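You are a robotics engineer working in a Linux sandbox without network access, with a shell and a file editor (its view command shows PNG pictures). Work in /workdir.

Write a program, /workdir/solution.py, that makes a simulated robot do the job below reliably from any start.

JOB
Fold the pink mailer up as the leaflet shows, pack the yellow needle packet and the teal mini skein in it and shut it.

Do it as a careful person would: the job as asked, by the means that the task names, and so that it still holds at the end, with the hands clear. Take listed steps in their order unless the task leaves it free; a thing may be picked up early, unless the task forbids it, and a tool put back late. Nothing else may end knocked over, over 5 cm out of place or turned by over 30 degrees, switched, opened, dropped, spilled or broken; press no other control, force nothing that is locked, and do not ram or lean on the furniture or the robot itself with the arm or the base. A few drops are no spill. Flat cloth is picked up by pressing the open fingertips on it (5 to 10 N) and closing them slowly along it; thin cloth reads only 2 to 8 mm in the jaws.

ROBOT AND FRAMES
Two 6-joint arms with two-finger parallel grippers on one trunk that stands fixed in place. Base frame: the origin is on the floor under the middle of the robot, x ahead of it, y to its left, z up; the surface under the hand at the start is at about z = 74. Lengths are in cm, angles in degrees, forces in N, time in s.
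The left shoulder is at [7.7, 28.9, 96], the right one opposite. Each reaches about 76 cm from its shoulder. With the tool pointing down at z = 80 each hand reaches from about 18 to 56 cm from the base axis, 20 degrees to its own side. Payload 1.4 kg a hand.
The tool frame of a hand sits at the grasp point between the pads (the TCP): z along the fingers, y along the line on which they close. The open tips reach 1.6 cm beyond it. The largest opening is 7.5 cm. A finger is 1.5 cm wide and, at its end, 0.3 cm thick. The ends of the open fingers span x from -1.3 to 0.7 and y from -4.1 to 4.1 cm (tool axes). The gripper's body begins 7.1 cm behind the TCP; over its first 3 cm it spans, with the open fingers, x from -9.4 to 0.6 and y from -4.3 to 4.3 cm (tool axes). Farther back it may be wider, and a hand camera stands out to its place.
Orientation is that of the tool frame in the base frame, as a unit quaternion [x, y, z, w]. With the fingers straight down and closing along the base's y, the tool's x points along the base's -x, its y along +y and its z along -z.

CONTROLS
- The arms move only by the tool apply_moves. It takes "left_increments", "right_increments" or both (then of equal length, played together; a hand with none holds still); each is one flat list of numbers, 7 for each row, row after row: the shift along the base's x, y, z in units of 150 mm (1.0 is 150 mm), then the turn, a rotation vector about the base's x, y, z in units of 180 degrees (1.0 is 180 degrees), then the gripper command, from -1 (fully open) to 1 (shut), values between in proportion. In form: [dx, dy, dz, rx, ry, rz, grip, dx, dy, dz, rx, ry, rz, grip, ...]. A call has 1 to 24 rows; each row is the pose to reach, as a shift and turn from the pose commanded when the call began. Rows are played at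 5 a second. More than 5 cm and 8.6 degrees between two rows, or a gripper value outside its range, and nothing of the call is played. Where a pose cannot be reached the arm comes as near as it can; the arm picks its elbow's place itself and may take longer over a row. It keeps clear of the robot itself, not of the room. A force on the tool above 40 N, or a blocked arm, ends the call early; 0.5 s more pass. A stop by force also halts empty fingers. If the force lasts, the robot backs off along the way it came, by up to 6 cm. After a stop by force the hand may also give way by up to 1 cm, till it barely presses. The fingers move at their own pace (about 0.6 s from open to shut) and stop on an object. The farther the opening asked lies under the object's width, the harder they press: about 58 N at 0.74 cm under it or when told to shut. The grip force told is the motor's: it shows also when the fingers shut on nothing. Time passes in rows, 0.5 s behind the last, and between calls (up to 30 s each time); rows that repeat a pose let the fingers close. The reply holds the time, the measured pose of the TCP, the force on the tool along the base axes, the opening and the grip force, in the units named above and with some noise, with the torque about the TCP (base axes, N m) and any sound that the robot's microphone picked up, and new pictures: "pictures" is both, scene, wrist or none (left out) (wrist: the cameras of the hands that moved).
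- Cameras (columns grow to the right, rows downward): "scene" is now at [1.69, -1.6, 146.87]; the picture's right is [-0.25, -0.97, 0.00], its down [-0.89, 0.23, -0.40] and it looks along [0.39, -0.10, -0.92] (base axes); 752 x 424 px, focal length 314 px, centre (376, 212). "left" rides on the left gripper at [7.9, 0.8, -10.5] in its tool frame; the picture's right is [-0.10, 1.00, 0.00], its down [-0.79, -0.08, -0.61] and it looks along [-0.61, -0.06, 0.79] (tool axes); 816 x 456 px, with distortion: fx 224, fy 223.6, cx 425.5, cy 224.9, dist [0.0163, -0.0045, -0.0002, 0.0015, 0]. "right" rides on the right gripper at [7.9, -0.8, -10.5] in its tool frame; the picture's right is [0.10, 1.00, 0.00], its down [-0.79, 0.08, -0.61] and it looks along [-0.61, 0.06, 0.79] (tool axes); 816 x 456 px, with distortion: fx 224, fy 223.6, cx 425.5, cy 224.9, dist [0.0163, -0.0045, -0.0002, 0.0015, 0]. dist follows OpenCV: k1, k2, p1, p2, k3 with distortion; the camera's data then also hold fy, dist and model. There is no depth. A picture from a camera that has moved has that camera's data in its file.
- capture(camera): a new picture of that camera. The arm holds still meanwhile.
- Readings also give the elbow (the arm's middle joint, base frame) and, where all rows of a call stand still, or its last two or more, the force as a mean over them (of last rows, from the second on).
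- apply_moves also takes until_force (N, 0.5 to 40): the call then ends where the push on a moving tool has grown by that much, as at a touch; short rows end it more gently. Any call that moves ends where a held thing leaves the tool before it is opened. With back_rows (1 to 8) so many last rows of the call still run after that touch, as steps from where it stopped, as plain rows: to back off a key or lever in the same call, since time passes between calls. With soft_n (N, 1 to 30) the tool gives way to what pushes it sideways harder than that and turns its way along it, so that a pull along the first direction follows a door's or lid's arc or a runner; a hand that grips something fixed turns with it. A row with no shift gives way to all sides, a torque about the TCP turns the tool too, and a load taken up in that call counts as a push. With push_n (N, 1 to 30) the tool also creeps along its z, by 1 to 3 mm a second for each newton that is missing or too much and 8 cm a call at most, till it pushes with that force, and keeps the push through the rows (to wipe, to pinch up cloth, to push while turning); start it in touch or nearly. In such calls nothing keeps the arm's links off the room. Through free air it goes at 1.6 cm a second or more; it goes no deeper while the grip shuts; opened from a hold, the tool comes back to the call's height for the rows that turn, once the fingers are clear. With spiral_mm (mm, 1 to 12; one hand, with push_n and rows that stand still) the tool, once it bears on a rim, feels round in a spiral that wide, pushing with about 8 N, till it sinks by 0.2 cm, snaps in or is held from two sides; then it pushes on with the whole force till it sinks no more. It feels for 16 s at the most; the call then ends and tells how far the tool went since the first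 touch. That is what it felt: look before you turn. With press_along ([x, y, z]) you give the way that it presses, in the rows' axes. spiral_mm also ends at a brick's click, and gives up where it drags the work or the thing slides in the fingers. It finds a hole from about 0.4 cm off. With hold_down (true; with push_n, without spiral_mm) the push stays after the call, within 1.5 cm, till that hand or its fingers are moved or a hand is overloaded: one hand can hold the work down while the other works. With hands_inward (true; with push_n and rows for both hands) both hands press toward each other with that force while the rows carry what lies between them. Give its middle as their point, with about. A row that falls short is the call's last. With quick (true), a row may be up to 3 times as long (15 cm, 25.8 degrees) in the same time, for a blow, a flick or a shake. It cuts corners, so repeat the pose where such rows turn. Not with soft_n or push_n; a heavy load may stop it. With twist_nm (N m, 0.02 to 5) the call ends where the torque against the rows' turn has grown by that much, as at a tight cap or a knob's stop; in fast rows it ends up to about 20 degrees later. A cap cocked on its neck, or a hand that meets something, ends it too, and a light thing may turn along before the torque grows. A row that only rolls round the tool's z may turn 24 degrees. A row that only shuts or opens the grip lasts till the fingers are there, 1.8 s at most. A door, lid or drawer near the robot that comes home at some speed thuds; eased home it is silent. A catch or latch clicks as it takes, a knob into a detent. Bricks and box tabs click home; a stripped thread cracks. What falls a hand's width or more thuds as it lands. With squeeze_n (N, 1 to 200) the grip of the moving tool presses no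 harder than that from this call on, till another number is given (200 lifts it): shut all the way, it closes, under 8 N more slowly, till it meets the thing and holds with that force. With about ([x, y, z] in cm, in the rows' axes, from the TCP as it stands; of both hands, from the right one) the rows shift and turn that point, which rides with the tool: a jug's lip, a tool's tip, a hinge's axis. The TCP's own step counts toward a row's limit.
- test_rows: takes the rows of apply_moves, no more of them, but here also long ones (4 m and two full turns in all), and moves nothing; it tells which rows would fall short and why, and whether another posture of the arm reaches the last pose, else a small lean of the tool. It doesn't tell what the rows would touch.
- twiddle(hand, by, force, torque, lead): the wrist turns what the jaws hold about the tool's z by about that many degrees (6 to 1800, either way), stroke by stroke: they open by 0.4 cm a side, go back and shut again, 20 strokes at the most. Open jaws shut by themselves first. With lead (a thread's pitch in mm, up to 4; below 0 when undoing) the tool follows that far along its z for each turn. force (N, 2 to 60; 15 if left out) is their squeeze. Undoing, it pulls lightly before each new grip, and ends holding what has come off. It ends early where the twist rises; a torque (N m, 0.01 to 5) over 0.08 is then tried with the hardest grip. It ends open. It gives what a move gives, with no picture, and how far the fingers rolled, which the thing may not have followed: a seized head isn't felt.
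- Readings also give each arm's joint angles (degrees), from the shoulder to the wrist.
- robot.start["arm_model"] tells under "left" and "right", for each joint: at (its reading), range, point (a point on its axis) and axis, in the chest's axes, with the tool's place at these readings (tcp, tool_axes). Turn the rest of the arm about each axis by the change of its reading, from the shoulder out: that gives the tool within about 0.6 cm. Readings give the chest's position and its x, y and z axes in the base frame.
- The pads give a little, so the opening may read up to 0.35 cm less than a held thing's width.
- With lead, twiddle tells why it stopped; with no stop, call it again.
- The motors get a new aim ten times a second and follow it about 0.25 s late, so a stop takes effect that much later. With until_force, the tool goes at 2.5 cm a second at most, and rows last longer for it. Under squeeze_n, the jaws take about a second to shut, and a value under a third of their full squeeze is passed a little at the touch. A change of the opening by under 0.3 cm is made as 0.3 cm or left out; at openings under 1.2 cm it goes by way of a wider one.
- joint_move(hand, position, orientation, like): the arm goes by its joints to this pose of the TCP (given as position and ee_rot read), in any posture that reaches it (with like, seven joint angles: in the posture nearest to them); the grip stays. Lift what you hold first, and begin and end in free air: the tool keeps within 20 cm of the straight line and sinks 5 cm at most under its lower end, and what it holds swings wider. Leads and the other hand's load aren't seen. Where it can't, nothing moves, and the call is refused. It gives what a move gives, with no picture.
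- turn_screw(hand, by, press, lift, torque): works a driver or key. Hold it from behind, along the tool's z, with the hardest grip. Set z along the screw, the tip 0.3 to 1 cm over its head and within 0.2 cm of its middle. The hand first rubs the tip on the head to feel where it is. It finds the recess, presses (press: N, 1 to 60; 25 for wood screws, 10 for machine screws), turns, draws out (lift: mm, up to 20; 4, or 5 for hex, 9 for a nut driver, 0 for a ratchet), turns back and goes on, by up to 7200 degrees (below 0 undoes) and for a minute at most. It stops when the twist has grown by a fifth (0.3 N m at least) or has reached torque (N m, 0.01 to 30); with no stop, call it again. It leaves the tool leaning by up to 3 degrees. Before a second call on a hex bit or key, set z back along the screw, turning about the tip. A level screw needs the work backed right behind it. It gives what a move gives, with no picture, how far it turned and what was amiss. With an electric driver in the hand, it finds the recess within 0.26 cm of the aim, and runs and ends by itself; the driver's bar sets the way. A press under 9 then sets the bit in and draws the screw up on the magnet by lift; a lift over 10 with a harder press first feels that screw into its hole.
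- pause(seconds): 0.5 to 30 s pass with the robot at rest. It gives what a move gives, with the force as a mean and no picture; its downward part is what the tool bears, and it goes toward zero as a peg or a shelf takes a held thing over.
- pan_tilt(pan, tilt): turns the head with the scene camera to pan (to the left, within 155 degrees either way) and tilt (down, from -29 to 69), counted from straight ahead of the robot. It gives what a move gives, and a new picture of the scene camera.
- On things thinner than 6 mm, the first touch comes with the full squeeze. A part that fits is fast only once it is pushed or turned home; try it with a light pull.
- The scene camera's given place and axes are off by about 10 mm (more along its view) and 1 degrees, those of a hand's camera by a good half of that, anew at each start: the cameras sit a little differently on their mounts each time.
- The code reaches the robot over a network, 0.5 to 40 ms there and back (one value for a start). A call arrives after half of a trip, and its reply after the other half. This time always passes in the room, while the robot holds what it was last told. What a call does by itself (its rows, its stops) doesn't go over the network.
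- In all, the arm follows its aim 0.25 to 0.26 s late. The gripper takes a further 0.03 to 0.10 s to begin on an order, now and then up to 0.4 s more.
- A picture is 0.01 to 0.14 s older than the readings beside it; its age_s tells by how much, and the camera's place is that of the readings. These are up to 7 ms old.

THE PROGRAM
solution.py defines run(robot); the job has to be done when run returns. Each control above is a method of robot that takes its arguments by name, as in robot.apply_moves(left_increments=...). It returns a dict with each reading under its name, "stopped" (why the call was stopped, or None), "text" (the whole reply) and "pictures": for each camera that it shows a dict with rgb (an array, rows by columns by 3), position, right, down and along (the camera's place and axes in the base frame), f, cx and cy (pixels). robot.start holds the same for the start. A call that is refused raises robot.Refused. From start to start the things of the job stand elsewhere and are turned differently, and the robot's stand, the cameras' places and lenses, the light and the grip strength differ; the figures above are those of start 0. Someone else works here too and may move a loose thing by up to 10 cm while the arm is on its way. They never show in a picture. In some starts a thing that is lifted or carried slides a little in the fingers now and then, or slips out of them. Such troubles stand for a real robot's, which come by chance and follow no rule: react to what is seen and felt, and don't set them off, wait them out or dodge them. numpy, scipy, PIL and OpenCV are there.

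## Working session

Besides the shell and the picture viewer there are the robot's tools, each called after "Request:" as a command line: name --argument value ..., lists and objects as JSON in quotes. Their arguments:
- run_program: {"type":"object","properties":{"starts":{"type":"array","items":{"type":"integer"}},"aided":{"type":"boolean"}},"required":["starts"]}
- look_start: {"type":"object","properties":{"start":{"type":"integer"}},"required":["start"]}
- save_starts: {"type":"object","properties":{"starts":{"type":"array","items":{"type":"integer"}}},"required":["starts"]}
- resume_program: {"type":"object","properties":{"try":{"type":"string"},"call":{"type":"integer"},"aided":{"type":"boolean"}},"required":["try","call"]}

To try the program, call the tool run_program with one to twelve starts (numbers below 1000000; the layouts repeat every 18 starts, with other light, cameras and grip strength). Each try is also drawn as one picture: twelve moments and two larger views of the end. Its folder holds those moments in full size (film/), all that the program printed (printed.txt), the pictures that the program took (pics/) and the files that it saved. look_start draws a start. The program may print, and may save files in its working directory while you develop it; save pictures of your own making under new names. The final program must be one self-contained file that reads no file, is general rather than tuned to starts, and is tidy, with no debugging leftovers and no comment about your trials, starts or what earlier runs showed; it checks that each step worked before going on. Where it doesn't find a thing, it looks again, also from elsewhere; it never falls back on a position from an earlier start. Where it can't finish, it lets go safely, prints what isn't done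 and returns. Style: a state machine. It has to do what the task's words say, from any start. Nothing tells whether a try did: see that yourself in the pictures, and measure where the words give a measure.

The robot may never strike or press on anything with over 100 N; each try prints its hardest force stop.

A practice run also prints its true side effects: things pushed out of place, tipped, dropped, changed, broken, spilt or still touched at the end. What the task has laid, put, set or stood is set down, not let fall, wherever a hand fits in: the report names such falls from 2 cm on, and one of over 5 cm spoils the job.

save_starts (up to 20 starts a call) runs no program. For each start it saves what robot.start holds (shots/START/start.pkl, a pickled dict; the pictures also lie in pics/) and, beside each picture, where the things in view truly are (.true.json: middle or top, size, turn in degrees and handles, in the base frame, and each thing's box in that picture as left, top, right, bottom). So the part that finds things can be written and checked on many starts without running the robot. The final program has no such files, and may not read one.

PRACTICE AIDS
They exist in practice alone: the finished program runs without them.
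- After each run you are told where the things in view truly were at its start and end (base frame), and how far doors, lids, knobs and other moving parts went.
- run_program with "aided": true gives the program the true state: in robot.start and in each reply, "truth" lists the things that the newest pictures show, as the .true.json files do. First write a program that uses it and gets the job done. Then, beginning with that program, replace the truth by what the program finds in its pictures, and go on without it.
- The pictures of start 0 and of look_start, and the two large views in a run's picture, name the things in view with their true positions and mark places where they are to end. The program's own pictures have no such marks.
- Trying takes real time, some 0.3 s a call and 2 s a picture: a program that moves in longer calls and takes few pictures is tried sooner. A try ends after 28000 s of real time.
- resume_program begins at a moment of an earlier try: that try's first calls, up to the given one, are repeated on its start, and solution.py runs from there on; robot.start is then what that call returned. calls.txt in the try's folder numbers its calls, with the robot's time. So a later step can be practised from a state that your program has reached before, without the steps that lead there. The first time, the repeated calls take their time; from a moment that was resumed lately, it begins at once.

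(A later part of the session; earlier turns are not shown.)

```bash
cd /workdir; cat lib1.py lib3.py
```

```text
import copy
import itertools
import re

import cv2
import numpy as np
from scipy.spatial.transform import Rotation as Rot

# ---------------------------------------------------------------- geometry

TABLE = 74.0
SIGN = {'left': 1, 'right': -1}
OTHER = {'left': 'right', 'right': 'left'}
DOWN = np.diag([-1., 1., -1.])
JOINT_LOW = np.array([-148., -88., 2., -88., 2., -118.])
JOINT_HIGH = np.array([173., 118., 175., 88., 178., 118.])


def turn(axis, degrees):
    """Rotation matrix about x (0), y (1) or z (2)."""
    c, s = np.cos(np.radians(degrees)), np.sin(np.radians(degrees))
    return np.array([[[1, 0, 0], [0, c, -s], [0, s, c]],
                     [[c, 0, s], [0, 1, 0], [-s, 0, c]],
                     [[c, -s, 0], [s, c, 0], [0, 0, 1]]][axis], float)


def spin(vector):
    """Rotation matrix of a rotation vector in degrees."""
    return cv2.Rodrigues(np.radians(np.asarray(vector, float)))[0]


def between(first, second):
    """Rotation vector, in degrees, that takes one orientation to another."""
    return np.degrees(Rot.from_matrix(second @ first.T).as_rotvec())


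def unit(vector):
    vector = np.asarray(vector, float)
    return vector / (np.linalg.norm(vector, axis=-1, keepdims=True) + 1e-12)


def wrap(degrees):
    return (degrees + 180.) % 360. - 180.


def chain(side, q):
    """TCP position and orientation, and each joint's point and axis."""
    s = SIGN[side]
    links = [(2, 0, 0), (0, 0, 26.4), (24.5, 0, 6), (0, 0, -7.4), (0, 0, 0), (-4.4, 0, -16.63)]
    joints = [(2, -s, 0), (1, 1, 0), (1, 1, 90), (1, 1, 90), (0, s, 90), (2, s, 0)]
    p, R, points, axes = np.array([6., 30. * s, 96.]), np.eye(3), [], []
    for angle, link, (axis, sense, zero) in zip(q, links, joints):
        points.append(p)
        axes.append(sense * R[:, axis])
        R = R @ turn(axis, sense * (angle - zero))
        p = p + R @ link
    return p, R @ DOWN, np.array(points), np.array(axes)


def forward(side, q):
    return chain(side, q)[:2]


def inverse(side, p, R):
    """Joint angles for a TCP pose, elbow up; None if it is too far away."""
    s = SIGN[side]
    wrist = p - 4.4 * R[:, 0] - 16.63 * R[:, 2] - [6, 30 * s, 96]
    azimuth = np.degrees(np.arctan2(wrist[1], wrist[0]))
    local = turn(2, -azimuth) @ R
    z = local[:, 2]
    sway = np.degrees(np.arcsin(np.clip(z[1], -1, 1)))
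    pitch = np.arctan2(z[0], z[2]) % (2 * np.pi)
    out = np.hypot(wrist[0], wrist[1]) - 2 - 7.4 * np.sin(pitch)
    up = wrist[2] - 7.4 * np.cos(pitch)
    upper, fore = 26.4, np.hypot(24.5, 6)
    cosine = (out ** 2 + up ** 2 - upper ** 2 - fore ** 2) / (2 * upper * fore)
    if abs(cosine) > 1:
        return None
    bend = np.arccos(cosine)
    shoulder = np.degrees(np.arctan2(out, up) - np.arctan2(fore * np.sin(bend), upper + fore * cosine))
    elbow = np.degrees(bend + np.arctan2(6, 24.5))
    rest = (turn(1, np.degrees(pitch) - 180) @ turn(0, sway)).T @ local @ DOWN
    roll = np.degrees(np.arctan2(rest[1, 0], rest[0, 0]))
    return np.array([-s * azimuth, shoulder, elbow, np.degrees(pitch) - shoulder - elbow, 90 + s * sway, s * roll])


def joint_margin(q):
    return -99. if q is None else float(np.min(np.r_[q - JOINT_LOW, JOINT_HIGH - q]))


# ---------------------------------------------------------------- the mailer
# Mailer frame: u to the right, v toward the lid, z up from the table, origin under the middle of the base.

CARD = 0.29


def mirrored(outline):
    return [(-u, v) for u, v in outline[::-1]]


def cut_blank():
    """Panels as name: (parent, point on the crease, direction away from the crease, outline)."""
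    panels = {}
    for name, parent, crease, away, half in (
            ('base', None, 0, 1, [(9.33, -5.9), (9.33, 5.9)]),
            ('front', 'base', -5.9, -1, [(.45, -11.15), (.95, -11.6), (1.1, -12.16), (9, -12.16), (9, -5.9)]),
            ('back', 'base', 5.9, 1, [(9, 5.9), (9, 12.21)]),
            ('lid', 'back', 12.21, 1, [(8.2, 12.21), (8.2, 23.64)]),
            ('flap', 'lid', 23.64, 1, [(7.9, 23.64), (7.65, 27.8), (7.1, 28.85), (6.1, 29.3)])):
        panels[name] = (parent, (0, crease), (0, away), half + mirrored(half))
    ear = [(9, 6.2), (14.15, 6.2), (14.55, 6.6), (14.55, 10.4), (12, 11.8), (9, 11.95)]
    wing = [(8.2, 12.4), (10, 13), (11.5, 14.05), (12.7, 15.5), (13.68, 17.35), (13.68, 20.9), (8.2, 23.05)]
    for side, s in (('right', 1), ('left', -1)):
        for name, parent, crease, outline in (
                ('front ear', 'front', 9, [(u, -v) for u, v in ear[::-1]]),
                ('back ear', 'back', 9, ear),
                ('outer', 'base', 9.33, [(9.33, -6), (15.63, -6), (15.63, 6), (9.33, 6)]),
                ('top', side + ' outer', 15.63, [(15.63, -5.6), (16.33, -5.6), (16.33, 5.6), (15.63, 5.6)]),
                ('inner', side + ' top', 16.33, [(16.33, -5.6), (22.4, -5.3), (22.4, 5.3), (16.33, 5.6)]),
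                ('wing', 'lid', 8.2, wing)):
            panels[side + ' ' + name] = (parent, (s * crease, 0), (s, 0), outline if s > 0 else mirrored(outline))
    return panels


PANELS = cut_blank()
PANEL = {name: i for i, name in enumerate(PANELS)}
OUTLINES = [np.c_[outline, np.zeros(len(outline))] for _, _, _, outline in PANELS.values()]


def fold(angles):
    """Each panel's rotation and shift from the flat blank's coordinates to the mailer frame."""
    turns, shifts = [np.eye(3)], [np.array([0, 0, CARD / 2])]
    for angle, (parent, crease, (x, y), _) in zip(np.radians(angles[1:]), list(PANELS.values())[1:]):
        c, s = np.cos(angle), np.sin(angle)
        R = np.array([[c * x * x + y * y, 0, -s * x], [0, c * y * y + x * x, -s * y], [s * x, s * y, c]])
        point, k = np.array([*crease, 0.]), PANEL[parent]
        turns.append(turns[k] @ R)
        shifts.append(shifts[k] + turns[k] @ (point - R @ point))
    return np.array(turns), np.array(shifts)


def panel_corners(angles):
    """Each panel's outline in the mailer frame."""
    return [outline @ R.T + shift for outline, R, shift in zip(OUTLINES, *fold(angles))]


def sample_outlines(spacing=0.6):
    rows = []
    for i, (_, _, _, outline) in enumerate(PANELS.values()):
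        corners = np.array(outline, float)
        for a, b in zip(corners, np.roll(corners, -1, 0)):
            count, along = max(1, int(np.linalg.norm(b - a) / spacing)), unit(b - a)
            rows += [(i, *(a + (b - a) * (j + .5) / count), 0, along[1], -along[0], 0) for j in range(count)]
    rows = np.array(rows)
    return rows[:, 0].astype(int), rows[:, 1:4], rows[:, 4:7]


def raster_panels():
    masks = np.zeros((len(PANELS), 500, 500), np.uint8)
    for mask, (_, _, _, outline) in zip(masks, PANELS.values()):
        cv2.fillPoly(mask, [np.round((np.array(outline) + [25, 15]) * 160).astype(np.int32)], 1, shift=4)
    return masks > 0


def find_cut_edges():
    """Which outline points lie on a cut edge rather than on a crease."""
    joined = np.zeros((len(PANELS), len(PANELS)), bool)
    for i, (parent, *_) in enumerate(list(PANELS.values())[1:], 1):
        joined[i, PANEL[parent]] = joined[PANEL[parent], i] = True
    u, v = np.round(((RIM_POINT + .2 * RIM_NORMAL)[:, :2] + [25, 15]) * 10).astype(int).T
    return ~np.any(PANEL_MASKS[:, v, u] & joined[:, RIM_PANEL], 0)


RIM_PANEL, RIM_POINT, RIM_NORMAL = sample_outlines()
PANEL_MASKS = raster_panels()
RIM_CUT = find_cut_edges()


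def cast(eye, points, turns, shifts):
    """Where the ray from the eye through each point meets each panel (1: at the point, inf: nowhere)."""
    start = np.einsum('pij,pi->pj', turns, eye - shifts)
    ray = (points - eye) @ turns
    t = -start[:, None, 2] / np.where(abs(ray[..., 2]) < 1e-9, 1e-9, ray[..., 2])
    cell = np.clip(np.round((start[:, None, :2] + t[..., None] * ray[..., :2] + [25, 15]) * 10), 0, 499).astype(int)
    inside = PANEL_MASKS[np.arange(len(turns))[:, None], cell[..., 1], cell[..., 0]]
    return np.where(inside & (t > 0), t, np.inf)


def rim_points(eye, angles, which=slice(None)):
    """Outline points on the faces toward the eye and in mid-card, their outward normals, the faces' normals."""
    turns, shifts = fold(angles)
    R = turns[RIM_PANEL[which]]
    middle = np.einsum('nij,nj->ni', R, RIM_POINT[which]) + shifts[RIM_PANEL[which]]
    face = R[:, :, 2] * np.sign(np.sum((eye - middle) * R[:, :, 2], 1))[:, None]
    return middle + face * CARD / 2, middle, np.einsum('nij,nj->ni', R, RIM_NORMAL[which]), face

from lib2 import *

# ---------------------------------------------------------------- moving

TIP = np.array([0.1, 0., 1.6])
FRICTION = np.array([.06, .3, .3, .65, .55, .8])
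STIFFNESS = np.array([240., 380., 380., 15., 15., 13.])


class Trouble(Exception):
    """A step of the job cannot be done as planned."""


def attitude(yaw=0., inward=0., ahead=0.):
    """The right hand's orientation in the mailer frame: turned about itself (0: camera to the front,
    90: camera outward), then with the tips leaning inward, then with the tips leaning toward the lid."""
    return turn(0, ahead) @ turn(1, inward) @ turn(2, 90 + yaw) @ DOWN


def fingertip(finger, width):
    """The end of the right hand's inner (1) or outer (-1) finger, in the tool frame."""
    return TIP + [0, finger * (width / 2 + .15), 0]


class Pose:
    """A true pose of the TCP in the base frame, the opening, and the force that a point of the hand shall exert."""

    def __init__(self, p, R, width=None, force=None, tip=TIP):
        self.p, self.R, self.width, self.tip = np.array(p, float), R, width, tip
        self.force = np.zeros(3) if force is None else np.array(force, float)

    def toward(self, other, part):
        return Pose(self.p + part * (other.p - self.p), spin(part * between(self.R, other.R)) @ self.R,
                    self.width + part * (other.width - self.width), self.force + part * (other.force - self.force),
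                    self.tip + part * (other.tip - self.tip))

    def moved(self, shift=(0, 0, 0), width=None, force=None):
        return Pose(self.p + shift, self.R, width, force, self.tip)


class Arm:
    """What one arm was last told, and how its joints' friction is being made up for."""

    def __init__(self, side, reading):
        self.sent = read_pose(reading, side)
        self.joints = inverse(side, *self.sent)
        self.lead, self.in_step = np.zeros(6), True
        self.aim = Pose(*self.sent, reading[side + '_grip_width'])


class Rig:
    """The robot, driven in true poses: readings and commands pass through the belief's calibration."""

    def __init__(self, robot):
        self.robot, self.reading, self.belief = robot, robot.start, Belief()
        self.arms, self.gains, self.swaying = {side: Arm(side, robot.start) for side in SIGN}, {}, False

    def call(self, control, **arguments):
        try:
            reply = getattr(self.robot, control)(**arguments)
        except self.robot.Refused as refusal:
            raise Trouble(str(refusal)) from refusal
        if 'left_position' in reply:
            self.reading = reply
        self.swaying = control in ('apply_moves', 'joint_move')
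        return reply

    def view(self, camera):
        if self.swaying:
            self.wait(.5)
        picture = self.call('capture', camera=camera)['pictures'][camera]
        if camera not in self.gains:
            self.gains[camera] = white_balance(picture['rgb'])
        return View(camera, picture, self.reading, self.gains[camera])

    def wait(self, seconds):
        self.call('pause', seconds=seconds)

    def joints_read(self, side):
        q = inverse(side, *read_pose(self.reading, side))
        return np.delete(self.reading[side + '_joint angles'], 2) if q is None else q

    def joints_for(self, side, pose):
        q = inverse(side, pose.p - self.belief.x[Belief.SHIFT[side]], pose.R)
        return None if q is None else q - self.belief.x[Belief.OFFSETS[side]]

    def pose_at(self, side, q):
        p, R = forward(side, q + self.belief.x[Belief.OFFSETS[side]])
        return Pose(p + self.belief.x[Belief.SHIFT[side]], R)

    def pose(self, side):
        return self.pose_at(side, self.joints_read(side))

    def on(self, side, point, R, width=None, force=(0, 0, 0), tip=TIP):
        """The pose that puts a hand's tip on a point of the mailer frame; for the left hand all is mirrored."""
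        origin, frame = self.belief.frame()
        frame, mirror = frame * [-SIGN[side], 1, 1], np.array([1, -SIGN[side], 1])
        return Pose(origin + frame @ (point - R @ tip), frame @ R * mirror, width, frame @ force, tip * mirror)

    def joints_near(self, side, pose):
        """Joint angles for the pose, leant about its tip as little as it takes to keep the elbow bent."""
        axis = unit(np.cross(pose.p - [6, 30 * SIGN[side], 0], [0, 0, 1]))
        for lean in np.arange(0, 16, .5):
            R = spin(lean * axis) @ pose.R
            q = self.joints_for(side, Pose(pose.p + (pose.R - R) @ pose.tip, R))
            if q is not None and q[2] > 32:
                return q
        raise Trouble(f'the {side} arm cannot reach {np.round(pose.p)}')

    def command(self, side, pose):
        """The pose to send so that the arm gets to this true pose in spite of friction, and exerts its force."""
        arm, q = self.arms[side], self.joints_near(side, pose)
        if pose.force[2] > -8:
            arm.lead = np.clip(arm.lead + 8 * (q - arm.joints), -FRICTION, FRICTION)
        arm.joints, arm.aim = q, pose
        p, R, points, axes = chain(side, q)
        torque = np.cross(axes, p + R @ pose.tip - points) @ pose.force / 100
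        q = q + arm.lead + np.degrees(torque / STIFFNESS)
        return forward(side, np.clip(q, JOINT_LOW + .5, JOINT_HIGH - .5))

    def move(self, step=3., squeeze=None, carrying=False, **paths):
        """Plays the hands' lists of poses together, at so many cm a row."""
        paths = {side: path if isinstance(path, list) else [path] for side, path in paths.items()}
        rows = []
        for k in range(max(map(len, paths.values()))):
            legs, count = {}, 1
            for side, path in paths.items():
                start, goal = self.arms[side].aim, path[min(k, len(path) - 1)]
                goal = Pose(goal.p, goal.R, start.width if goal.width is None else goal.width, goal.force, goal.tip)
                legs[side] = start, goal
                count = max(count, np.linalg.norm(goal.p - start.p) / step, abs(goal.width - start.width) / (2 * step),
                            np.linalg.norm(goal.force - start.force) / min(3., 6. * step),
                            np.linalg.norm(between(start.R, goal.R)) / min(7., 6. * step))
            count = int(np.ceil(count - 1e-6))
            for j in range(1, count + 1):
                poses = {side: start.toward(goal, j / count) for side, (start, goal) in legs.items()}
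                rows.append({side: Pose(*self.command(side, pose), pose.width) for side, pose in poses.items()})
        self.play(rows, squeeze, carrying)

    def short_rows(self, rows, gently):
        """The rows, with more between them where a step would be too long."""
        last, short = {side: Pose(*self.arms[side].sent, row.width) for side, row in rows[0].items()}, []
        for row in rows:
            shift, angle = (.25, 1.2) if gently and not short else (4.8, 8.4)
            count = int(max(max(np.linalg.norm(row[s].p - last[s].p) / shift,
                                np.linalg.norm(between(last[s].R, row[s].R)) / angle) for s in row)) + 1
            short += [{s: last[s].toward(row[s], j / count) for s in row} for j in range(1, count + 1)]
            last = row
        return short

    def play(self, rows, squeeze, carrying):
        """Sends the rows. Card that slides out from between the fingers ends a call, but not the move."""
        stops, stopped = 0, None
        while rows:
            rows, arguments = self.short_rows(rows, bool(stopped)), {'squeeze_n': squeeze} if squeeze else {}
            batch, rows = rows[:24], rows[24:]
            for side in batch[0]:
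                p, R = self.arms[side].sent
                arguments[side + '_increments'] = [
                    float(value) for row in batch for value in
                    (*(row[side].p - p) / 15, *between(R, row[side].R) / 180, np.clip(1 - row[side].width / 3.75, -1, 1))]
            reply = self.call('apply_moves', **arguments)
            stopped = reply['stopped'] or ''.join(re.findall('.*out of reach.*', reply['text']))
            for side, row in batch[-1].items():
                self.arms[side].sent = row.p, row.R
            if stopped:
                for arm in self.arms.values():
                    arm.in_step = False
                stops, slid, number = stops + 1, 'left the tool' in stopped, re.search(r'row (\d+)', stopped)
                if carrying or not slid or stops > 8:
                    for side in SIGN:
                        self.forget_command(side)
                    raise Trouble(stopped)
                holding = {side: Pose(*arm.sent, arm.aim.width) for side, arm in self.arms.items()}
                rows = [{**holding, **row} for row in batch[int(number[1]) - 1 if number else 0:] + rows]
                for side, arm in self.arms.items():
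                    arm.sent = read_pose(self.reading, side)

    def forget_command(self, side):
        """Takes up the arm where it stands, after a move that ended early."""
        arm, width = self.arms[side], self.arms[side].aim.width
        arm.sent, arm.joints, arm.aim = read_pose(self.reading, side), self.joints_read(side), self.pose(side)
        arm.lead, arm.aim.width = np.zeros(6), width

    def get_in_step(self, side):
        """After a stop the robot's own command is not known exactly: tells it anew, in free air."""
        arm = self.arms[side]
        if not arm.in_step:
            p, R = arm.sent
            self.call('joint_move', hand=side, position=p.tolist(), orientation=Rot.from_matrix(R).as_quat().tolist(),
                      like=list(self.reading[side + '_joint angles']))
            arm.in_step = True

    def miss(self, side):
        now, aim = self.pose(side), self.arms[side].aim
        return now.p + now.R @ TIP - aim.p - aim.R @ TIP
```

```bash
cd /workdir; cat lib2.py
```

```text
from lib1 import *

# ---------------------------------------------------------------- seeing

CAMERA_AT = {side: np.array([7.9, 0.8 * s, -10.45]) for side, s in SIGN.items()}
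FINGER_ENDS = np.array([[0.55, 3.93, 1.6], [0.55, -3.93, 1.6]])
TABLE_TINT = np.array([.14, 0., .16])
ITEMS = {'skein': np.array([8.4, 3.3, 3.3]), 'packet': np.array([8.5, 2.4, 1.7])}
PLAN_X, PLAN_Y = np.meshgrid(np.arange(0, 90, .5), np.arange(-70, 70, .5), indexing='ij')


def pick(image, pixels):
    pixels = np.atleast_2d(pixels).astype('f4')
    flat = pixels.reshape(len(pixels), -1, 2)
    values = cv2.remap(image, flat[..., 0], flat[..., 1], cv2.INTER_LINEAR, borderMode=cv2.BORDER_REPLICATE)
    return values.reshape(pixels.shape[:-1] + image.shape[2:])


def read_pose(reading, side):
    return np.array(reading[side + '_position'], float), Rot.from_quat(reading[side + '_ee_rot']).as_matrix()


def white_balance(rgb):
    """Channel gains that give the table, the bluest large surface in view, its usual tint."""
    pixels = cv2.resize(np.asarray(rgb), None, fx=.125, fy=.125, interpolation=cv2.INTER_AREA).reshape(-1, 3) + 1.
    pixels = pixels[pixels.min(1) > .45 * np.quantile(pixels[:, 1], .8)]
    tint = np.log(pixels / pixels[:, 1:2])
    lilac = tint[:, 2] + .3 * tint[:, 0]
    mode = tint[np.argsort(lilac)[int(.95 * len(lilac))]]
    for _ in range(6):
        mode = np.median(tint[abs(tint - mode).max(1) < .06], 0)
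    return np.exp(TABLE_TINT - mode).astype('f4')


def climb(score, x, units, steps=(4, 2, 1, .5)):
    """Pattern search: moves x by multiples of the rows of units for as long as the score grows."""
    best = score(x)
    for step in steps:
        for _ in range(6):
            before = best
            for move in units * step:
                for trial in (x + move, x - move):
                    value = score(trial)
                    if value > best:
                        best, x = value, trial
                        break
            if best == before:
                break
    return best, x


class View:
    """One picture, with its lens, the readings that go with it, and its pixels sorted by colour."""

    def __init__(self, camera, picture, reading, gains):
        self.camera, self.rgb = camera, np.asarray(picture['rgb'])
        self.position = np.array(picture['position'], float)
        self.axes = Rot.from_matrix(np.c_[picture['right'], picture['down'], picture['along']]).as_matrix()
        self.focal = np.array([picture['f'], picture.get('fy', picture['f'])], float)
        self.centre = np.array([picture['cx'], picture['cy']], float)
        self.dist = np.array(picture.get('dist', np.zeros(5)), float)
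        self.joints = {side: inverse(side, *read_pose(reading, side)) for side in SIGN}
        self.widths = {side: reading[side + '_grip_width'] for side in SIGN}
        if camera in SIGN:
            self.mount = read_pose(reading, camera)[1].T @ self.axes
        self.smooth = cv2.GaussianBlur(self.rgb.astype('f4') * gains, (0, 0), 0.7)
        red, green, blue = cv2.split(self.smooth)
        self.pink = red - 1.05 * blue - np.maximum(green - blue, 0)
        self.redness = np.log((red + 4) / (green + 4))
        red, green, blue = cv2.split(cv2.GaussianBlur(self.smooth, (0, 0), 0.8) + 1)
        warm, cool, lit = np.log(red / green), np.log(blue / green), np.maximum(red, green) > 22
        self.colours = {'card': lit & (warm > .25) & (cool > -.16) & (warm - cool > .2),
                        'table': lit & (warm > .05) & (warm < .27) & (cool > .085) & (cool < .28),
                        'skein': lit & (warm < -.3) & (cool > -.3) & (cool < .15),
                        'packet': lit & (warm > .08) & (warm < .4) & (cool < -.4)}
        self.evidence = {}

    def project(self, points, eye, axes):
        local = (points - eye) @ axes
        depth = np.maximum(local[..., 2], 1e-3)
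        x, y = np.clip(local[..., 0] / depth, -2.6, 2.6), np.clip(local[..., 1] / depth, -2.6, 2.6)
        k1, k2, p1, p2, k3 = self.dist
        r = x * x + y * y
        gain = 1 + r * (k1 + r * (k2 + r * k3))
        bent = [x * gain + 2 * p1 * x * y + p2 * (r + 2 * x * x), y * gain + p1 * (r + 2 * y * y) + 2 * p2 * x * y]
        return np.stack(bent, -1) * self.focal + self.centre

    def sees(self, points, eye, axes, border=4):
        local, pixels = (points - eye) @ axes, self.project(points, eye, axes)
        size = np.array(self.rgb.shape[1::-1])
        ahead = (local[..., 2] > 2) & (np.linalg.norm(local[..., :2], axis=-1) < 2.4 * local[..., 2])
        return ahead & np.all((pixels > border) & (pixels < size - 1 - border), -1)

    def silhouette(self, polygons, eye, axes):
        """The mask, at half size, that these polygons in space cover."""
        pixels = self.project(np.concatenate(polygons), eye, axes)
        pixels = np.round((pixels - .5) * 4).astype(np.int32)
        mask, first = np.zeros(np.array(self.rgb.shape[:2]) // 2, np.uint8), 0
        for polygon in polygons:
            cv2.fillPoly(mask, [pixels[first:first + len(polygon)]], 1, shift=3)
            first += len(polygon)
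        return mask

    def support(self, colour, polygons, eye, axes, middle):
        """How well a thing of this shape covers its colour and spares the background, in square cm."""
        if colour not in self.evidence:
            against = self.colours['table'] | self.colours['card']
            weight = np.where(self.colours[colour], 1, np.where(against, -1, -.4 * (self.smooth[..., 1] > 70)))
            self.evidence[colour] = cv2.resize(weight.astype('f4'), None, fx=.5, fy=.5, interpolation=cv2.INTER_AREA)
        mask = self.silhouette(polygons, eye, axes)
        covered = cv2.mean(self.evidence[colour], mask)[0] * cv2.countNonZero(mask)
        return covered * (2 * np.linalg.norm(middle - eye) / self.focal[0]) ** 2

    def plan(self, mask, eye, axes, height=0.):
        """A mask as seen from straight above, on the grid PLAN_X, PLAN_Y, if all lay this high over the table."""
        points = np.stack([PLAN_X, PLAN_Y, np.full(PLAN_X.shape, TABLE + height)], -1)
        return pick(mask.astype('f4'), self.project(points, eye, axes)) * self.sees(points, eye, axes, 1)


def item_faces(name, place):
    """Polygons that together cover the item, lying at x, y with a yaw: a box's faces, or a barrel's sections."""
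    if name == 'skein':
        section = np.array([(x, r * s, 0) for s in (1, -1) for x, r in ((-1, .6), (-.4, 1), (.4, 1), (1, .6))[::s]])
        faces = [section @ turn(0, angle) for angle in range(0, 180, 30)]
    else:
        ring = np.array([[-1, -1], [1, -1], [1, 1], [-1, 1]])
        faces = [np.insert(ring, axis, sign, 1) for axis in range(3) for sign in (-1, 1)]
    middle = np.array([place[0], place[1], TABLE + ITEMS[name][2] / 2])
    return [middle + (face * ITEMS[name] / 2) @ turn(2, place[2]).T for face in faces]


def item_support(name, place, sights):
    faces = item_faces(name, place)
    return sum(view.support(name, faces, eye, axes, faces[0][0]) for view, eye, axes in sights)


def find_item(name, sights):
    """The item's x, y and yaw from (view, eye, axes) triples; None if no view shows it."""
    places = []
    for view, eye, axes in sights:
        plan = view.plan(view.colours[name], eye, axes, ITEMS[name][2] / 2)
        peak = np.unravel_index(cv2.GaussianBlur(plan, (0, 0), 5).argmax(), plan.shape)
        blob = (plan > .5) & (np.hypot(PLAN_X - PLAN_X[peak], PLAN_Y - PLAN_Y[peak]) < 9)
        if blob.sum() > 1.3 * ITEMS[name][0] * ITEMS[name][1]:
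            places += [np.array([PLAN_X[blob].mean(), PLAN_Y[blob].mean(), yaw]) for yaw in range(-90, 90, 15)]
    if not places:
        return None

    def score(place):
        return item_support(name, place, sights)

    x, y, yaw = climb(score, max(places, key=score), np.diag([.2, .2, 2.]))[1]
    return np.array([x, y, (yaw + 90) % 180 - 90])


def best_offset(score, response, steps):
    """Where along each line the response peaks, nearest to where the score is highest."""
    row, k = np.arange(len(score)), np.clip(score.argmax(1), 1, len(steps) - 2)
    for _ in range(3):
        k = k + (response[row, k + 1] > response[row, k]) - 1 * (response[row, k - 1] > response[row, k])
        k = np.clip(k, 1, len(steps) - 2)
    a, b, c = response[row, k - 1], response[row, k], response[row, k + 1]
    return steps[k] + .5 * np.clip((a - c) / (2 * np.minimum(a - 2 * b + c, -1e-6)), -1, 1)


def seek_border(view, pixels, normal, scale, reach):
    """Along each normal, the nearest place where pink gives way to a lit background; and whether there is one."""
    steps = np.arange(-reach - 3, reach + 3.1, .5)
    line = pixels[:, None] + steps[None, :, None] * normal[:, None]
    pink, red = pick(view.pink, line), pick(view.smooth, line)[:, :-12, 0]
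    drop, inside, outside, steps = pink[:, 4:-8] - pink[:, 8:-4], pink[:, :-12], pink[:, 12:], steps[6:-6]
    edge = (inside > .18 * red) & (outside < .5 * inside) & (inside > 12)
    score = np.where(edge, drop / np.maximum(inside, 10), 0) * np.exp(-.5 * (steps / reach) ** 2)
    found = pixels + best_offset(score, drop, steps)[:, None] * normal
    blue = pick(view.smooth, found[:, None] + np.c_[0 * scale - 3, 4 + .5 * scale][..., None] * normal[:, None])[..., 2]
    return found, (score.max(1) > .25) & (blue[:, 1] > .85 * blue[:, 0])


def seek_cut(view, pixels, normal, scale, reach):
    """Along each normal, the nearest pale line with pink on both sides; and whether there is one."""
    steps, along = np.arange(-reach, reach + .1, .5), normal[:, ::-1] * [1, -1] * scale[:, None]
    line, aside = pixels[:, None] + steps[None, :, None] * normal[:, None], (normal.T * (2 + .2 * scale)).T[:, None]
    first, middle, second = (np.mean([pick(view.redness, line + k * aside + shift * along[:, None])
                                      for shift in (-.3, -.15, 0, .15, .3)], 0) for k in (-1, 0, 1))
    around = np.minimum(first, second)
    score = np.where(around > .26, 1 - middle / np.maximum(around, .26), 0) * np.exp(-.5 * (steps / reach) ** 2)
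    return pixels + best_offset(score, -middle, steps)[:, None] * normal, score.max(1) > .2


def match_outline(view, eye, axes, angles, reach):
    """Pairs outline points with edges in the picture: rim indices, which are cut faces, pixels, normals."""
    points, middle, outward, face = rim_points(eye, angles)
    folded, sight, rows = fold(angles), unit(eye - middle), []
    free = np.isinf(cast(eye, middle + .45 * outward, *folded)).all(0)
    bare = RIM_CUT & (np.sum(sight * outward, 1) > .3) & (cast(eye, middle + .15 * outward, *folded).min(0) > .99)
    for cut, where, wanted, seek in ((False, points, free, seek_border), (True, middle, bare & ~free, seek_cut)):
        i = np.flatnonzero(wanted & view.sees(where, eye, axes))
        if len(i):
            pixels = view.project(where[i], eye, axes)
            along = view.project(where[i] + .05 * np.cross(face[i], outward[i]), eye, axes) - pixels
            normal = unit(np.c_[along[:, 1], -along[:, 0]])
            normal[np.sum(normal * (view.project(where[i] + .05 * outward[i], eye, axes) - pixels), 1) < 0] *= -1
            found, keep = seek(view, pixels, normal, view.focal[0] / ((where[i] - eye) @ axes)[:, 2], reach)
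            rows += list(np.c_[i, np.full(len(i), cut), found, normal][keep])
    rows = np.reshape(rows, (-1, 6))
    return rows[:, 0].astype(int), rows[:, 1:2] > 0, rows[:, 2:4], rows[:, 4:]


def find_finger_ends(views):
    """Pixels of the two open fingers' ends: they stay dark while the background changes between views."""
    view = views[0]
    bright = np.sort([v.rgb.mean(2) for v in views], 0)[round(.8 * (len(views) - 1))].astype('f4')
    ends = []
    for guess in view.project(FINGER_ENDS, CAMERA_AT[view.camera], view.mount):
        x, y = guess.astype(int) - 30
        patch = cv2.resize(bright[y:y + 80, x:x + 60], None, fx=4, fy=4, interpolation=cv2.INTER_CUBIC)
        level = cv2.threshold(np.clip(patch, 0, 255).astype('u1'), 0, 1, cv2.THRESH_OTSU)[0]
        for _ in range(2):
            labels = cv2.connectedComponents((patch < level).astype('u1'))[1]
            rows, columns = np.nonzero(labels == np.bincount(labels[-1][labels[-1] > 0], minlength=2).argmax())
            top = rows.min()
            middle = columns[rows < top + 10].mean()
            above = patch[max(top - 24, 0):max(top - 12, 1), max(int(middle) - 10, 0):int(middle) + 10]
            level = (np.median(patch[rows, columns][rows < top + 60]) + np.median(above)) / 2
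        ends.append([x + (middle + .5) / 4 - .5, y + top / 4 - .5])
    return np.array(ends)


class Belief:
    """Kalman estimate of the arms' joint offsets, the cameras' mounts, and the mailer's pose and fold angles."""

    OFFSETS = {'left': slice(0, 6), 'right': slice(6, 12)}
    MOUNT = {'left': slice(12, 18), 'right': slice(18, 24), 'scene': slice(24, 30)}
    SHIFT = {'left': slice(30, 33), 'right': slice(33, 36)}
    POSE, ANGLES = slice(36, 42), slice(42, 42 + len(PANELS))
    BACKLASH = np.array([.1, .12, .1, .15, .2, .3])

    def __init__(self):
        self.x = np.zeros(self.ANGLES.stop)
        self.x[self.POSE] = [40, 0, TABLE, 0, 0, -90]
        spread = ([1.2, 1, 1, 3, 3, 3] * 2 + [.5] * 12 + [1, 1, 1.5, 1, 1, 1]
                  + [.5] * 6 + [20, 20, .05, .05, .05, 90] + [.02] * len(PANELS))
        link = np.eye(len(self.x))
        for side, s in SIGN.items():
            p, _, points, axes = chain(side, inverse(side, np.array([35, 10 * s, 85.]), DOWN))
            link[self.SHIFT[side], self.OFFSETS[side]] = -np.radians(np.cross(axes, p - points)).T
        self.cov = link @ np.diag(np.square(spread)) @ link.T

    def reset(self, k, value, spread):
        self.x[k], self.cov[k, :], self.cov[:, k] = value, 0, 0
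        self.cov[k, k] = spread ** 2

    def expect(self, panel, angle, spread):
        self.reset(self.ANGLES.start + PANEL[panel], angle, spread)

    def place(self, x, y, yaw, spread, spread_yaw):
        for k, value, s in ((0, x, spread), (1, y, spread), (5, yaw, spread_yaw)):
            self.reset(self.POSE.start + k, value, s)

    def loosen(self, spread, spread_yaw):
        for k, s in ((0, spread), (1, spread), (5, spread_yaw)):
            self.cov[self.POSE.start + k, self.POSE.start + k] += s ** 2

    def unsettle(self, spread):
        """Allows for a small change in the panels that have been bent and are not locked."""
        for k in range(self.ANGLES.start, self.ANGLES.stop):
            if self.cov[k, k] > .01:
                self.cov[k, k] += spread ** 2

    def angle(self, panel):
        return self.x[self.ANGLES][PANEL[panel]]

    def spread(self, panel):
        return np.sqrt(np.diag(self.cov)[self.ANGLES][PANEL[panel]])

    def frame(self, x=None):
        pose = (self.x if x is None else x)[self.POSE]
        return pose[:3].copy(), spin([pose[3], pose[4], 0]) @ turn(2, pose[5])

    def camera(self, view, x=None, lash=np.zeros(6)):
        """The camera's true place and axes in the base frame."""
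        x = self.x if x is None else x
        mount = x[self.MOUNT[view.camera]]
        if view.camera == 'scene':
            return view.position + view.axes @ (mount[:3] + .1 * lash[:3]), view.axes @ spin(mount[3:] + .1 * lash[3:])
        p, R = forward(view.camera, view.joints[view.camera] + x[self.OFFSETS[view.camera]] + lash)
        p = p + x[self.SHIFT[view.camera]]
        return p + R @ (CAMERA_AT[view.camera] + mount[:3]), R @ spin(mount[3:]) @ view.mount

    def eye(self, view, x=None, lash=np.zeros(6)):
        """The camera's place and axes in the mailer frame."""
        (origin, frame), (p, R) = self.frame(x), self.camera(view, x, lash)
        return frame.T @ (p - origin), frame.T @ R

    def learn_finger_ends(self, views):
        view, seen = views[0], find_finger_ends(views).ravel()
        k = self.MOUNT[view.camera]

        def predict(mount):
            return view.project(FINGER_ENDS, CAMERA_AT[view.camera] + mount[:3], spin(mount[3:]) @ view.mount).ravel()

        x = self.x.copy()
        for _ in range(3):
            slope = np.zeros((4, len(x)))
            slope[:, k] = np.array([(predict(x[k] + 1e-3 * e) - predict(x[k])) / 1e-3 for e in np.eye(6)]).T
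            gain = self.cov @ slope.T @ np.linalg.inv(slope @ self.cov @ slope.T + .6 ** 2 * np.eye(4))
            x = self.x + gain @ (seen - predict(x[k]) + slope @ (x - self.x))
        self.x, self.cov = x, self.cov - gain @ slope @ self.cov

    def linearise(self, view, x, lash, i, cut, found, normal):
        """Distances of the matched edges from the predicted outline, and their slopes over state and backlash."""
        eye, axes = self.eye(view, x, lash)
        angles = x[self.ANGLES]

        def outline(angles):
            return np.where(cut, *rim_points(eye, angles, i)[1::-1])

        def miss(points, eye, axes):
            return np.sum((view.project(points, eye, axes) - found) * normal, 1)

        points = outline(angles)
        error, full = miss(points, eye, axes), np.r_[x, lash]
        slope = np.zeros((len(i), len(full)))
        used = np.r_[self.MOUNT[view.camera], self.POSE, len(x):len(full)]
        if view.camera in SIGN:
            used = np.r_[used, self.OFFSETS[view.camera], self.SHIFT[view.camera]]
        for k, step in zip(used, 1e-3 * np.eye(len(full))[used]):
            moved = full + step
            slope[:, k] = (miss(points, *self.eye(view, moved[:-6], moved[-6:])) - error) / 1e-3
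        for k in np.flatnonzero(np.diag(self.cov)[self.ANGLES] > .01):
            bent = outline(angles + 1e-2 * np.eye(len(angles))[k])
            slope[:, self.ANGLES.start + k] = np.clip((miss(bent, eye, axes) - error) / 1e-2, -20, 20)
        return error, slope

    def fit(self, views, reaches, start=None):
        """Fits the outline in the views: state, covariance, and the number of edge points that agree."""
        n = len(self.x)
        prior = np.diag(np.r_[np.zeros(n), np.tile(self.BACKLASH ** -2, len(views))])
        prior[:n, :n] = np.linalg.inv(self.cov)
        mean = np.r_[self.x, np.zeros(6 * len(views))]
        state = mean.copy()
        if start is not None:
            state[:n] = start
        for reach in reaches:
            slots = [np.r_[:n, n + 6 * j:n + 6 * j + 6] for j in range(len(views))]
            matches = [match_outline(view, *self.eye(view, state[:n], state[slot[n:]]), state[self.ANGLES], reach)
                       for view, slot in zip(views, slots)]
            scale = max(.6, reach / 4)
            for _ in range(2):
                info, pull, agree = prior.copy(), prior @ (state - mean), 0
                for view, slot, match in zip(views, slots, matches):
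                    if len(match[0]):
                        error, slope = self.linearise(view, state[:n], state[slot[n:]], *match)
                        weight = (1 + (error / scale) ** 2) ** -2 / (2 * scale) ** 2
                        info[np.ix_(slot, slot)] += slope.T @ (slope * weight[:, None])
                        pull[slot] += slope.T @ (weight * error)
                        agree += int(np.sum(abs(error) < 1.2))
                state = state - np.linalg.solve(info, pull)
        return state[:n], np.linalg.inv(info)[:n, :n], agree

    def update(self, views, reaches=(8, 5, 3, 3), start=None):
        for side in SIGN:
            for block, spread in ((self.SHIFT[side], .04), (self.OFFSETS[side], .03)):
                self.cov[block, block] += spread ** 2 * np.eye(block.stop - block.start)
        self.x, self.cov, agree = self.fit(views, reaches, start)
        return agree

    def polygons(self, x=None):
        """The panels' outlines in the base frame."""
        origin, frame = self.frame(x)
        return [origin + corners @ frame.T for corners in panel_corners((self.x if x is None else x)[self.ANGLES])]

    def misfit(self, view, x=None):
        """The share of the mailer's silhouette that shows table, or that card next to it sticks out by."""
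        mask = view.silhouette(self.polygons(x), *self.camera(view, x))
        inner, outer, around = (cv2.morphologyEx(mask, kind, np.ones((size, size), 'u1')) > 0 for kind, size in
                                ((cv2.MORPH_ERODE, 3), (cv2.MORPH_DILATE, 3), (cv2.MORPH_DILATE, 13)))
        table, card = (view.colours[colour][:2 * len(mask):2, :2 * len(mask.T):2] for colour in ('table', 'card'))
        if np.sum(card & inner) < .1 * inner.sum():
            return 1.
        return (np.sum(table & inner) + np.sum(card & around & ~outer)) / max(inner.sum(), 1)

    def locate(self, view):
        """Searches the whole table for the mailer as it is thought to be folded."""
        eye, axes = self.camera(view)
        seen = view.plan(view.colours['card'], eye, axes) - view.plan(view.colours['table'], eye, axes)
        seen = cv2.copyMakeBorder(seen, 50, 50, 50, 50, cv2.BORDER_CONSTANT)
        trial, best = self.x.copy(), (-np.inf,)
        trial[self.POSE][:2] = 40, 0
        for yaw in range(-180, 180, 5):
            trial[self.POSE][5] = yaw
            mask = cv2.resize(view.silhouette(self.polygons(trial), eye, axes), None, fx=2, fy=2)
            _, value, _, (column, row) = cv2.minMaxLoc(cv2.matchTemplate(seen, view.plan(mask, eye, axes), cv2.TM_CCORR))
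            best = max(best, (value, 40 + (row - 50) / 2, (column - 50) / 2, wrap(yaw + 90) - 90))
        self.place(*best[1:], 1, 3)

    def aim_cameras(self, views):
        """The estimate moved, within its spread, to where the silhouettes in these views fit best."""
        def sights(x):
            return [self.eye(view, x) for view in views]

        now = sights(self.x)
        slope = np.array([np.concatenate([np.r_[moved[0] - eye, 20 * np.radians(between(axes, moved[1]))]
                                          for (eye, axes), moved in zip(now, sights(self.x + step))])
                          for step in 1e-3 * np.eye(len(self.x))]).T / 1e-3
        variance, directions = np.linalg.eigh(slope @ self.cov @ slope.T)
        units = (self.cov @ slope.T @ directions[:, -9:] / np.sqrt(variance[-9:])).T[::-1]

        def score(z):
            x = self.x + z @ units
            polygons, middle = self.polygons(x), self.frame(x)[0]
            return sum(view.support('card', polygons, *self.camera(view, x), middle) for view in views) - z @ z

        return self.x + climb(score, np.zeros(len(units)), np.eye(len(units)), (1, .5, .25, .12))[1] @ units

    def calibrate(self, views):
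        """Learns a hand's and its camera's errors from its views of the flat blank; tells whether all then fit."""
        self.learn_finger_ends(views)
        return self.update(views, (12, 8, 5, 3, 3), self.aim_cameras(views)) > 80 * len(views)

    def fit_silhouette(self, views, outcome):
        """Takes on an outcome (panel: angle) and adjusts it and the pose to the views; tells how well it fits."""
        cameras, middle = [self.camera(view) for view in views], self.frame()[0]
        expected, free = self.x.copy(), [self.ANGLES.start + PANEL[panel] for panel in outcome]
        expected[free] = list(outcome.values())

        def score(x):
            polygons = self.polygons(x)
            return (sum(view.support('card', polygons, *camera, middle) for view, camera in zip(views, cameras))
                    - .15 * np.sum(abs(x - expected)[free]))

        units = np.eye(len(expected))[[*(self.POSE.start + np.array([0, 1, 5])), *free]]
        value, x = climb(score, expected, units * np.c_[[.25, .25, 1] + [3] * len(free)])
        self.place(*x[self.POSE][[0, 1, 5]], .5, 1.5)
        for panel in outcome:
            self.expect(panel, x[self.ANGLES][PANEL[panel]], 4)
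        return value

    def choose(self, views, outcomes):
        """Takes on the outcome that silhouettes and edges bear out best."""
        trials = [copy.deepcopy(self) for _ in outcomes]
        values = np.array([trial.fit_silhouette(views, outcome) for trial, outcome in zip(trials, outcomes)])
        for k in np.flatnonzero(values > values.max() - 60):
            values[k] += trials[k].update(views, (12, 8, 5, 3, 3))
        self.x, self.cov = trials[values.argmax()].x, trials[values.argmax()].cov
```

```bash
cd /workdir; cat dev3.py mk.py sm.sh c.sh lg.sh; ls runs | tail -12; ls runs/078_start8 | head -30
```

```text
from job import *
import pickle, time, sys, copy, traceback
np.set_printoptions(precision=1,suppress=True,linewidth=200)
def short(n): return n.replace('pink mailer ','').replace(' wall','').replace('lid wing','wing').replace('tuck ','')
AB={n:(''.join(w[0] for w in n.split()).upper() if ' ' in n else n) for n in PANELS}
CFG=dict(fix=True,load=None,until=None,tries=9,split=None,live=None)
class Done(Exception): pass
class DevJob(Job):
    def __init__(s,robot):
        super().__init__(robot); s.n=0; s.truth={}; s.log=[]; s.shots=[]; s.looks=[]; s.state=None; s.note(robot.start); s.out=open('log.txt','w'); s.rows=[]
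    def note(s,r):
        for t in r.get('truth') or []: s.truth[short(t['name'])]=dict(t,n=s.n)
    def tang(s): return np.array([s.truth.get(n,{}).get('now',0.) for n in PANELS])
    def fresh(s): return np.array([s.truth.get(n,{}).get('n',-9)>=s.n-2 for n in PANELS])
    def tpose(s): m=s.truth.get('pink mailer'); return np.array([*m['centre'][:2],m['yaw']]) if m else np.zeros(3)
    def say(s,*a): print(*a,file=s.out,flush=True)
    def command(s,side,pose):
        s.rows.append((side,pose.p,pose.R,pose.width)); return super().command(side,pose)
    def play(s,rows,squeeze,carrying):
        n=int(CFG['split']) if CFG['split'] and len(rows)>12 else len(rows)
        for k in range(0,len(rows),n): super().play(rows[k:k+n],squeeze,carrying)
    def call(s,control,**a):
        r=super().call(control,**a); s.n+=1; s.note(r); f=sys._getframe(1)
        while f.f_code.co_name in('play','move','wait','view','call'): f=f.f_back
        tag=f'{f.f_code.co_name}:{f.f_lineno-f.f_code.co_firstlineno}'
        if control=='capture':
            pic=r['pictures'][a['camera']]; s.shots.append(dict(n=s.n,tag=tag,camera=a['camera'],pic={k:v for k,v in pic.items() if k!='rgb'},key=int(np.asarray(pic['rgb'])[::7,::7].sum()),reading={k:v for k,v in s.reading.items() if k.startswith(('left','right'))},tpose=s.tpose(),tang=s.tang(),fresh=s.fresh(),x=s.belief.x.copy(),items={k:t for k,t in s.truth.items() if 'skein' in k or 'packet' in k})); return r
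        o,F=s.belief.frame(); A=s.tang(); last=s.log[-1]['ang'] if s.log else 0*A; hs=[h for h in SIGN if h+'_increments' in a]; w=[]
        for h in hs:
            P=s.pose(h); aim=s.arms[h].aim; w.append(f"{h[0].upper()}{F.T@(P.p+P.R@aim.tip-o)} e{F.T@(P.p+P.R@aim.tip-aim.p-aim.R@aim.tip)} f{(F.T@r[h+'_force']).round().astype(int)} w{r[h+'_grip_width']:.1f}")
        m=s.truth.get('pink mailer',{}); moved=not s.log or abs(s.tpose()-s.log[-1]['pose']).max()>.25 or m.get('tilt')
        extra=[l[:70] for l in r['text'].split('\n') if l and 'allow a turn' not in l and not l.startswith(('stops so far','left_','right_','time_s','chest','head pan','scene'))]
        if tag.startswith(('press_tabs','bear:')):
            h=s.state[1]; extra.append('tab'+str(np.round(side_wall_point([A[PANEL[h+' '+k]] for k in('outer','top','inner')],6.34)[0][[0,2]]*100).astype(int)))
        if tag.startswith('bend_wing'):
            h=s.state[1]; P=s.pose(h); t=P.p+P.R@(fingertip(-1,r[h+'_grip_width'])*[1,-SIGN[h],1]); tp=s.tpose(); t=turn(2,tp[2]).T@(t-[*tp[:2],TABLE]); Rr,sh=fold(A); k=PANEL['lid']; t=Rr[k].T@(t-sh[k])
            extra.append('r%.1f a%.0f s%.1f'%(np.hypot(abs(t[0])-8.2,t[2]),np.degrees(np.arctan2(t[2],abs(t[0])-8.2)),t[1]-12.21))
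        for l in r['text'].split('\n'):
            if 'leant' in l or 'out of reach' in l: s.say('  !',s.n,tag,l)
        if not(control=='pause' and a['seconds']<1): s.say(re.sub(r' +',' ',f" {s.n} {tag} {' '.join(w)} {(str(s.tpose())+(' t%d'%m['tilt'] if m.get('tilt') else '')) if moved else ''} "+' '.join(f'{AB[n]}={A[i]:.0f}' for n,i in PANEL.items() if abs(A[i]-last[i])>=1)+' '+' | '.join(extra)).replace('[ ','['))
        s.log.append(dict(n=s.n,tag=tag,state=s.state,pose=s.tpose(),ang=A,frame=(o,F),rows=s.rows,hands={h:(s.pose(h).p,s.pose(h).R,s.reading[h+'_grip_width']) for h in SIGN})); s.rows=[]
        return r
    def compare(s,kind):
        B=s.belief; e=B.x[B.POSE][[0,1,5]]-s.tpose(); e[2]=wrap(e[2]); A=s.tang(); d=(B.x[B.ANGLES]-A)*s.fresh()
        if not s.truth: s.say(' ',kind,B.x[B.POSE][[0,1,5]],' '.join(f'{AB[n]}={B.angle(n):.0f}' for n in PANELS if abs(B.angle(n))>1),s.items); return
        lim=np.array([25 if 'ear' in n or 'top' in n or 'inner' in n else 5 for n in PANELS]); bad=np.hypot(*e[:2])>1.5 or abs(e[2])>4 or np.any(abs(d)>lim)
        it=''
        for n,p in s.items.items():
            t=[t for k,t in s.truth.items() if n in k]
            if t and kind=='review':
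                ei=p-[*t[0]['centre'][:2],t[0]['yaw']]; ei[2]=wrap(2*ei[2])/2
                if abs(ei/[2,2,20]).max()>1: it+=f' {n}{ei}'
        s.say(re.sub(r' +',' ',f"  {'BAD ' if bad else ''}{kind} err{e} "+' '.join(f'{AB[n]}={B.angle(n):.0f}/{A[i]:.0f}' for n,i in PANEL.items() if abs(d[i])>=2.5 and B.spread(n)>.1)+it))
        if bad and CFG['fix']:
            if np.hypot(*e[:2])>1.5 or abs(e[2])>4: B.place(*s.tpose(),.5,1)
            for n,i in PANEL.items():
                if abs(d[i])>lim[i]: B.expect(n,A[i],2)
    def record(s,kind,f):
        d=dict(kind=kind,state=s.state,x=s.belief.x.copy(),cov=s.belief.cov.copy(),outcomes=s.outcomes,first=len(s.shots),locked=set(s.locked),items=dict(s.items)); s.looks.append(d); t=time.process_time()
        try: f()
        finally: d.update(last=len(s.shots),after=s.belief.x.copy(),cpu=time.process_time()-t,gains=s.gains)
        s.compare(kind)
    def review(s): s.record('review',super().review)
    def glance(s,side):
        s.record('glance',lambda:Job.glance(s,side))
        if CFG['live']: s.call('capture',camera='scene')
    def calibrate(s): s.record('calibrate',super().calibrate); s.say('  offsets',s.belief.x[:12],'flat',s.flat_x,'near',s.near_edge)
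    def step(s,state):
        s.state=state; s.tries[state]-=1; s.save(); s.tries[state]+=1
        if state[0]==CFG['until'] or s.tries[state]>int(CFG['tries']) and state[0] not in('align','search'): raise Done
        s.say(f'== {s.n}',*state,s.tpose(),' '.join(f'{AB[n]}={a:.0f}' for n,a in zip(PANELS,s.tang()) if abs(a)>=1 and not(abs(a-90)<5 and n.split()[0] in s.locked and 'wing' not in n)),f"t={s.reading['time_s']:.0f}")
        super().step(state)
    def save(s):
        d={k:v for k,v in s.__dict__.items() if k not in('robot','reading','out','log','shots','looks','rows','belief','arms')}
        pickle.dump((d,s.belief.x,s.belief.cov,{h:(a.sent,a.joints,a.lead,(a.aim.p,a.aim.R,a.aim.width,a.aim.force)) for h,a in s.arms.items()}),open(f'ck{s.n}.pkl','wb'))
    def load(s,path):
        d,s.belief.x,s.belief.cov,arms=pickle.load(open(path,'rb')); t=s.truth; s.__dict__.update(d); s.truth.update(t)
        for h,t in arms.items(): a=s.arms[h]; a.sent,a.joints,a.lead=t[:3]; a.aim=Pose(*t[3])
def run(robot):
    global print
    g=DevJob(robot); import builtins
    def print(*a,**k):
        if 'file' in k: return builtins.print(*a,**k)
        builtins.print(*[str(x)[:100] for x in a],file=g.out,flush=True); builtins.print(*[str(x)[:90] for x in a])
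    if CFG['load']: g.load(CFG['load'])
    try: g.run()
    except Done: pass
    except Exception: print('CRASH',traceback.format_exc()[-600:]); g.say(traceback.format_exc())
    g.say('== end',g.n,g.tpose(),' '.join(f'{AB[n]}={a:.0f}' for n,a in zip(PANELS,g.tang())),f"t={g.reading['time_s']:.0f} cpu={time.process_time():.0f}")
    pickle.dump(dict(log=g.log,shots=g.shots,looks=g.looks),open('data.pkl','wb'))
# mk.py [final] [key=value ...]: builds solution.py (dev build unless "final")
import sys,re,glob
a=sys.argv[1:]; files=['lib1.py','lib2.py','lib3.py','job.py']+([] if 'final' in a else ['dev3.py']); src=''
for f in files: src+=('\n' if src else '')+re.sub(r'^from (dev\w*|lib\w*|job) import \*\n','',open(f).read().lstrip('\n'),flags=re.M)
for f in a:
    if f.endswith('.py'): src+='\n'+open(f).read()
for kv in a:
    if '=' in kv:
        k,v=kv.split('=')
        if k=='load': r,n=v.split('/'); v=glob.glob(f'/workdir/runs/{r}*/ck{n}.pkl')[0]
        src+=f'CFG[{k!r}]={(v if k!="fix" else v=="1")!r}\n'
open('solution.py','w').write(src); compile(src,'s','exec')
#!/bin/bash
# sm.sh RUN...: only what is out of the ordinary (repeated states, troubles, BAD estimates), plus the last line
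for d in $(for r in "$@"; do ls -d runs/$r*; done); do echo "#### $d"; python3 - $d/log.txt <<'P'
import sys,re,os
L=[re.sub(r' +',' ',re.sub(r' t=\d+','',l.rstrip())).replace('[ ','[') for l in open(sys.argv[1]) if not re.match(r' \d',l)]
B=[]
for l in L:
    if l.startswith('=='): B.append([l])
    elif B and not(l.startswith(' glance') or l.startswith(' calibrate')): B[-1].append(l)
key=lambda b:re.sub(r'^== \d+ ([^\[]*)\[.*',r'\1',b[0]).strip()
keys=[key(b) for b in B]; out=[]
for b,k in zip(B,keys):
    odd=os.environ.get('ALL') or keys.count(k)>1 and k!='align' or any(re.search('BAD|cut short|!|CRASH|Not done|Could not',l) for l in b[1:]) or b is B[-1]
    if odd: out.append('\n'+' '.join(b).replace('== ','').replace(' review err',' ~').replace('the force on the tool passed its limit at','')[:int(os.environ.get('W',230))]+'\n')
    else: out.append(b[0].split()[1]+':'+k[:4]+k.partition(' ')[2][:1]+' ')
print(''.join(out).replace('\n\n','\n').strip())
P
done
#!/bin/bash
./lg.sh $1 $2 $3 | grep -v -e withdraw -e pinch_up -e in_step -e '^  !' | sed -E 's/ e\[/ [/; s/stopped in row ([0-9]+) \([a-z]+ hand\): the held[^|]*\|?/SLIP\1/; s/heard: //' | cut -c1-${W:-150}
#!/bin/bash
# lg.sh RUN [from to]: summary or the calls in a range
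f=$(ls runs/$1*/log.txt | head -1)
if [ -z "$2" ]; then grep -v '^ [0-9]' $f | cut -c1-${W:-210}; else awk -v a=$2 -v b=$3 '/^ [0-9]/{n=$1} /^== [0-9]/{n=$2+.5} n>=a&&n<=b' $f | cut -c1-${W:-190}; fi
073_start4
073_start5
073_start7
073_start8
073_start9
074_start5
075_start5
076_start5
078_start4
078_start5
078_start8
078_start9
calls.txt
ck0.pkl
ck107.pkl
ck138.pkl
ck155.pkl
ck190.pkl
ck215.pkl
ck234.pkl
ck259.pkl
ck271.pkl
ck324.pkl
ck375.pkl
ck399.pkl
ck422.pkl
ck445.pkl
ck463.pkl
ck482.pkl
ck49.pkl
ck5.pkl
ck65.pkl
ck81.pkl
ck94.pkl
data.pkl
film
film.png
log.txt
pics
printed.txt
solution.py
```

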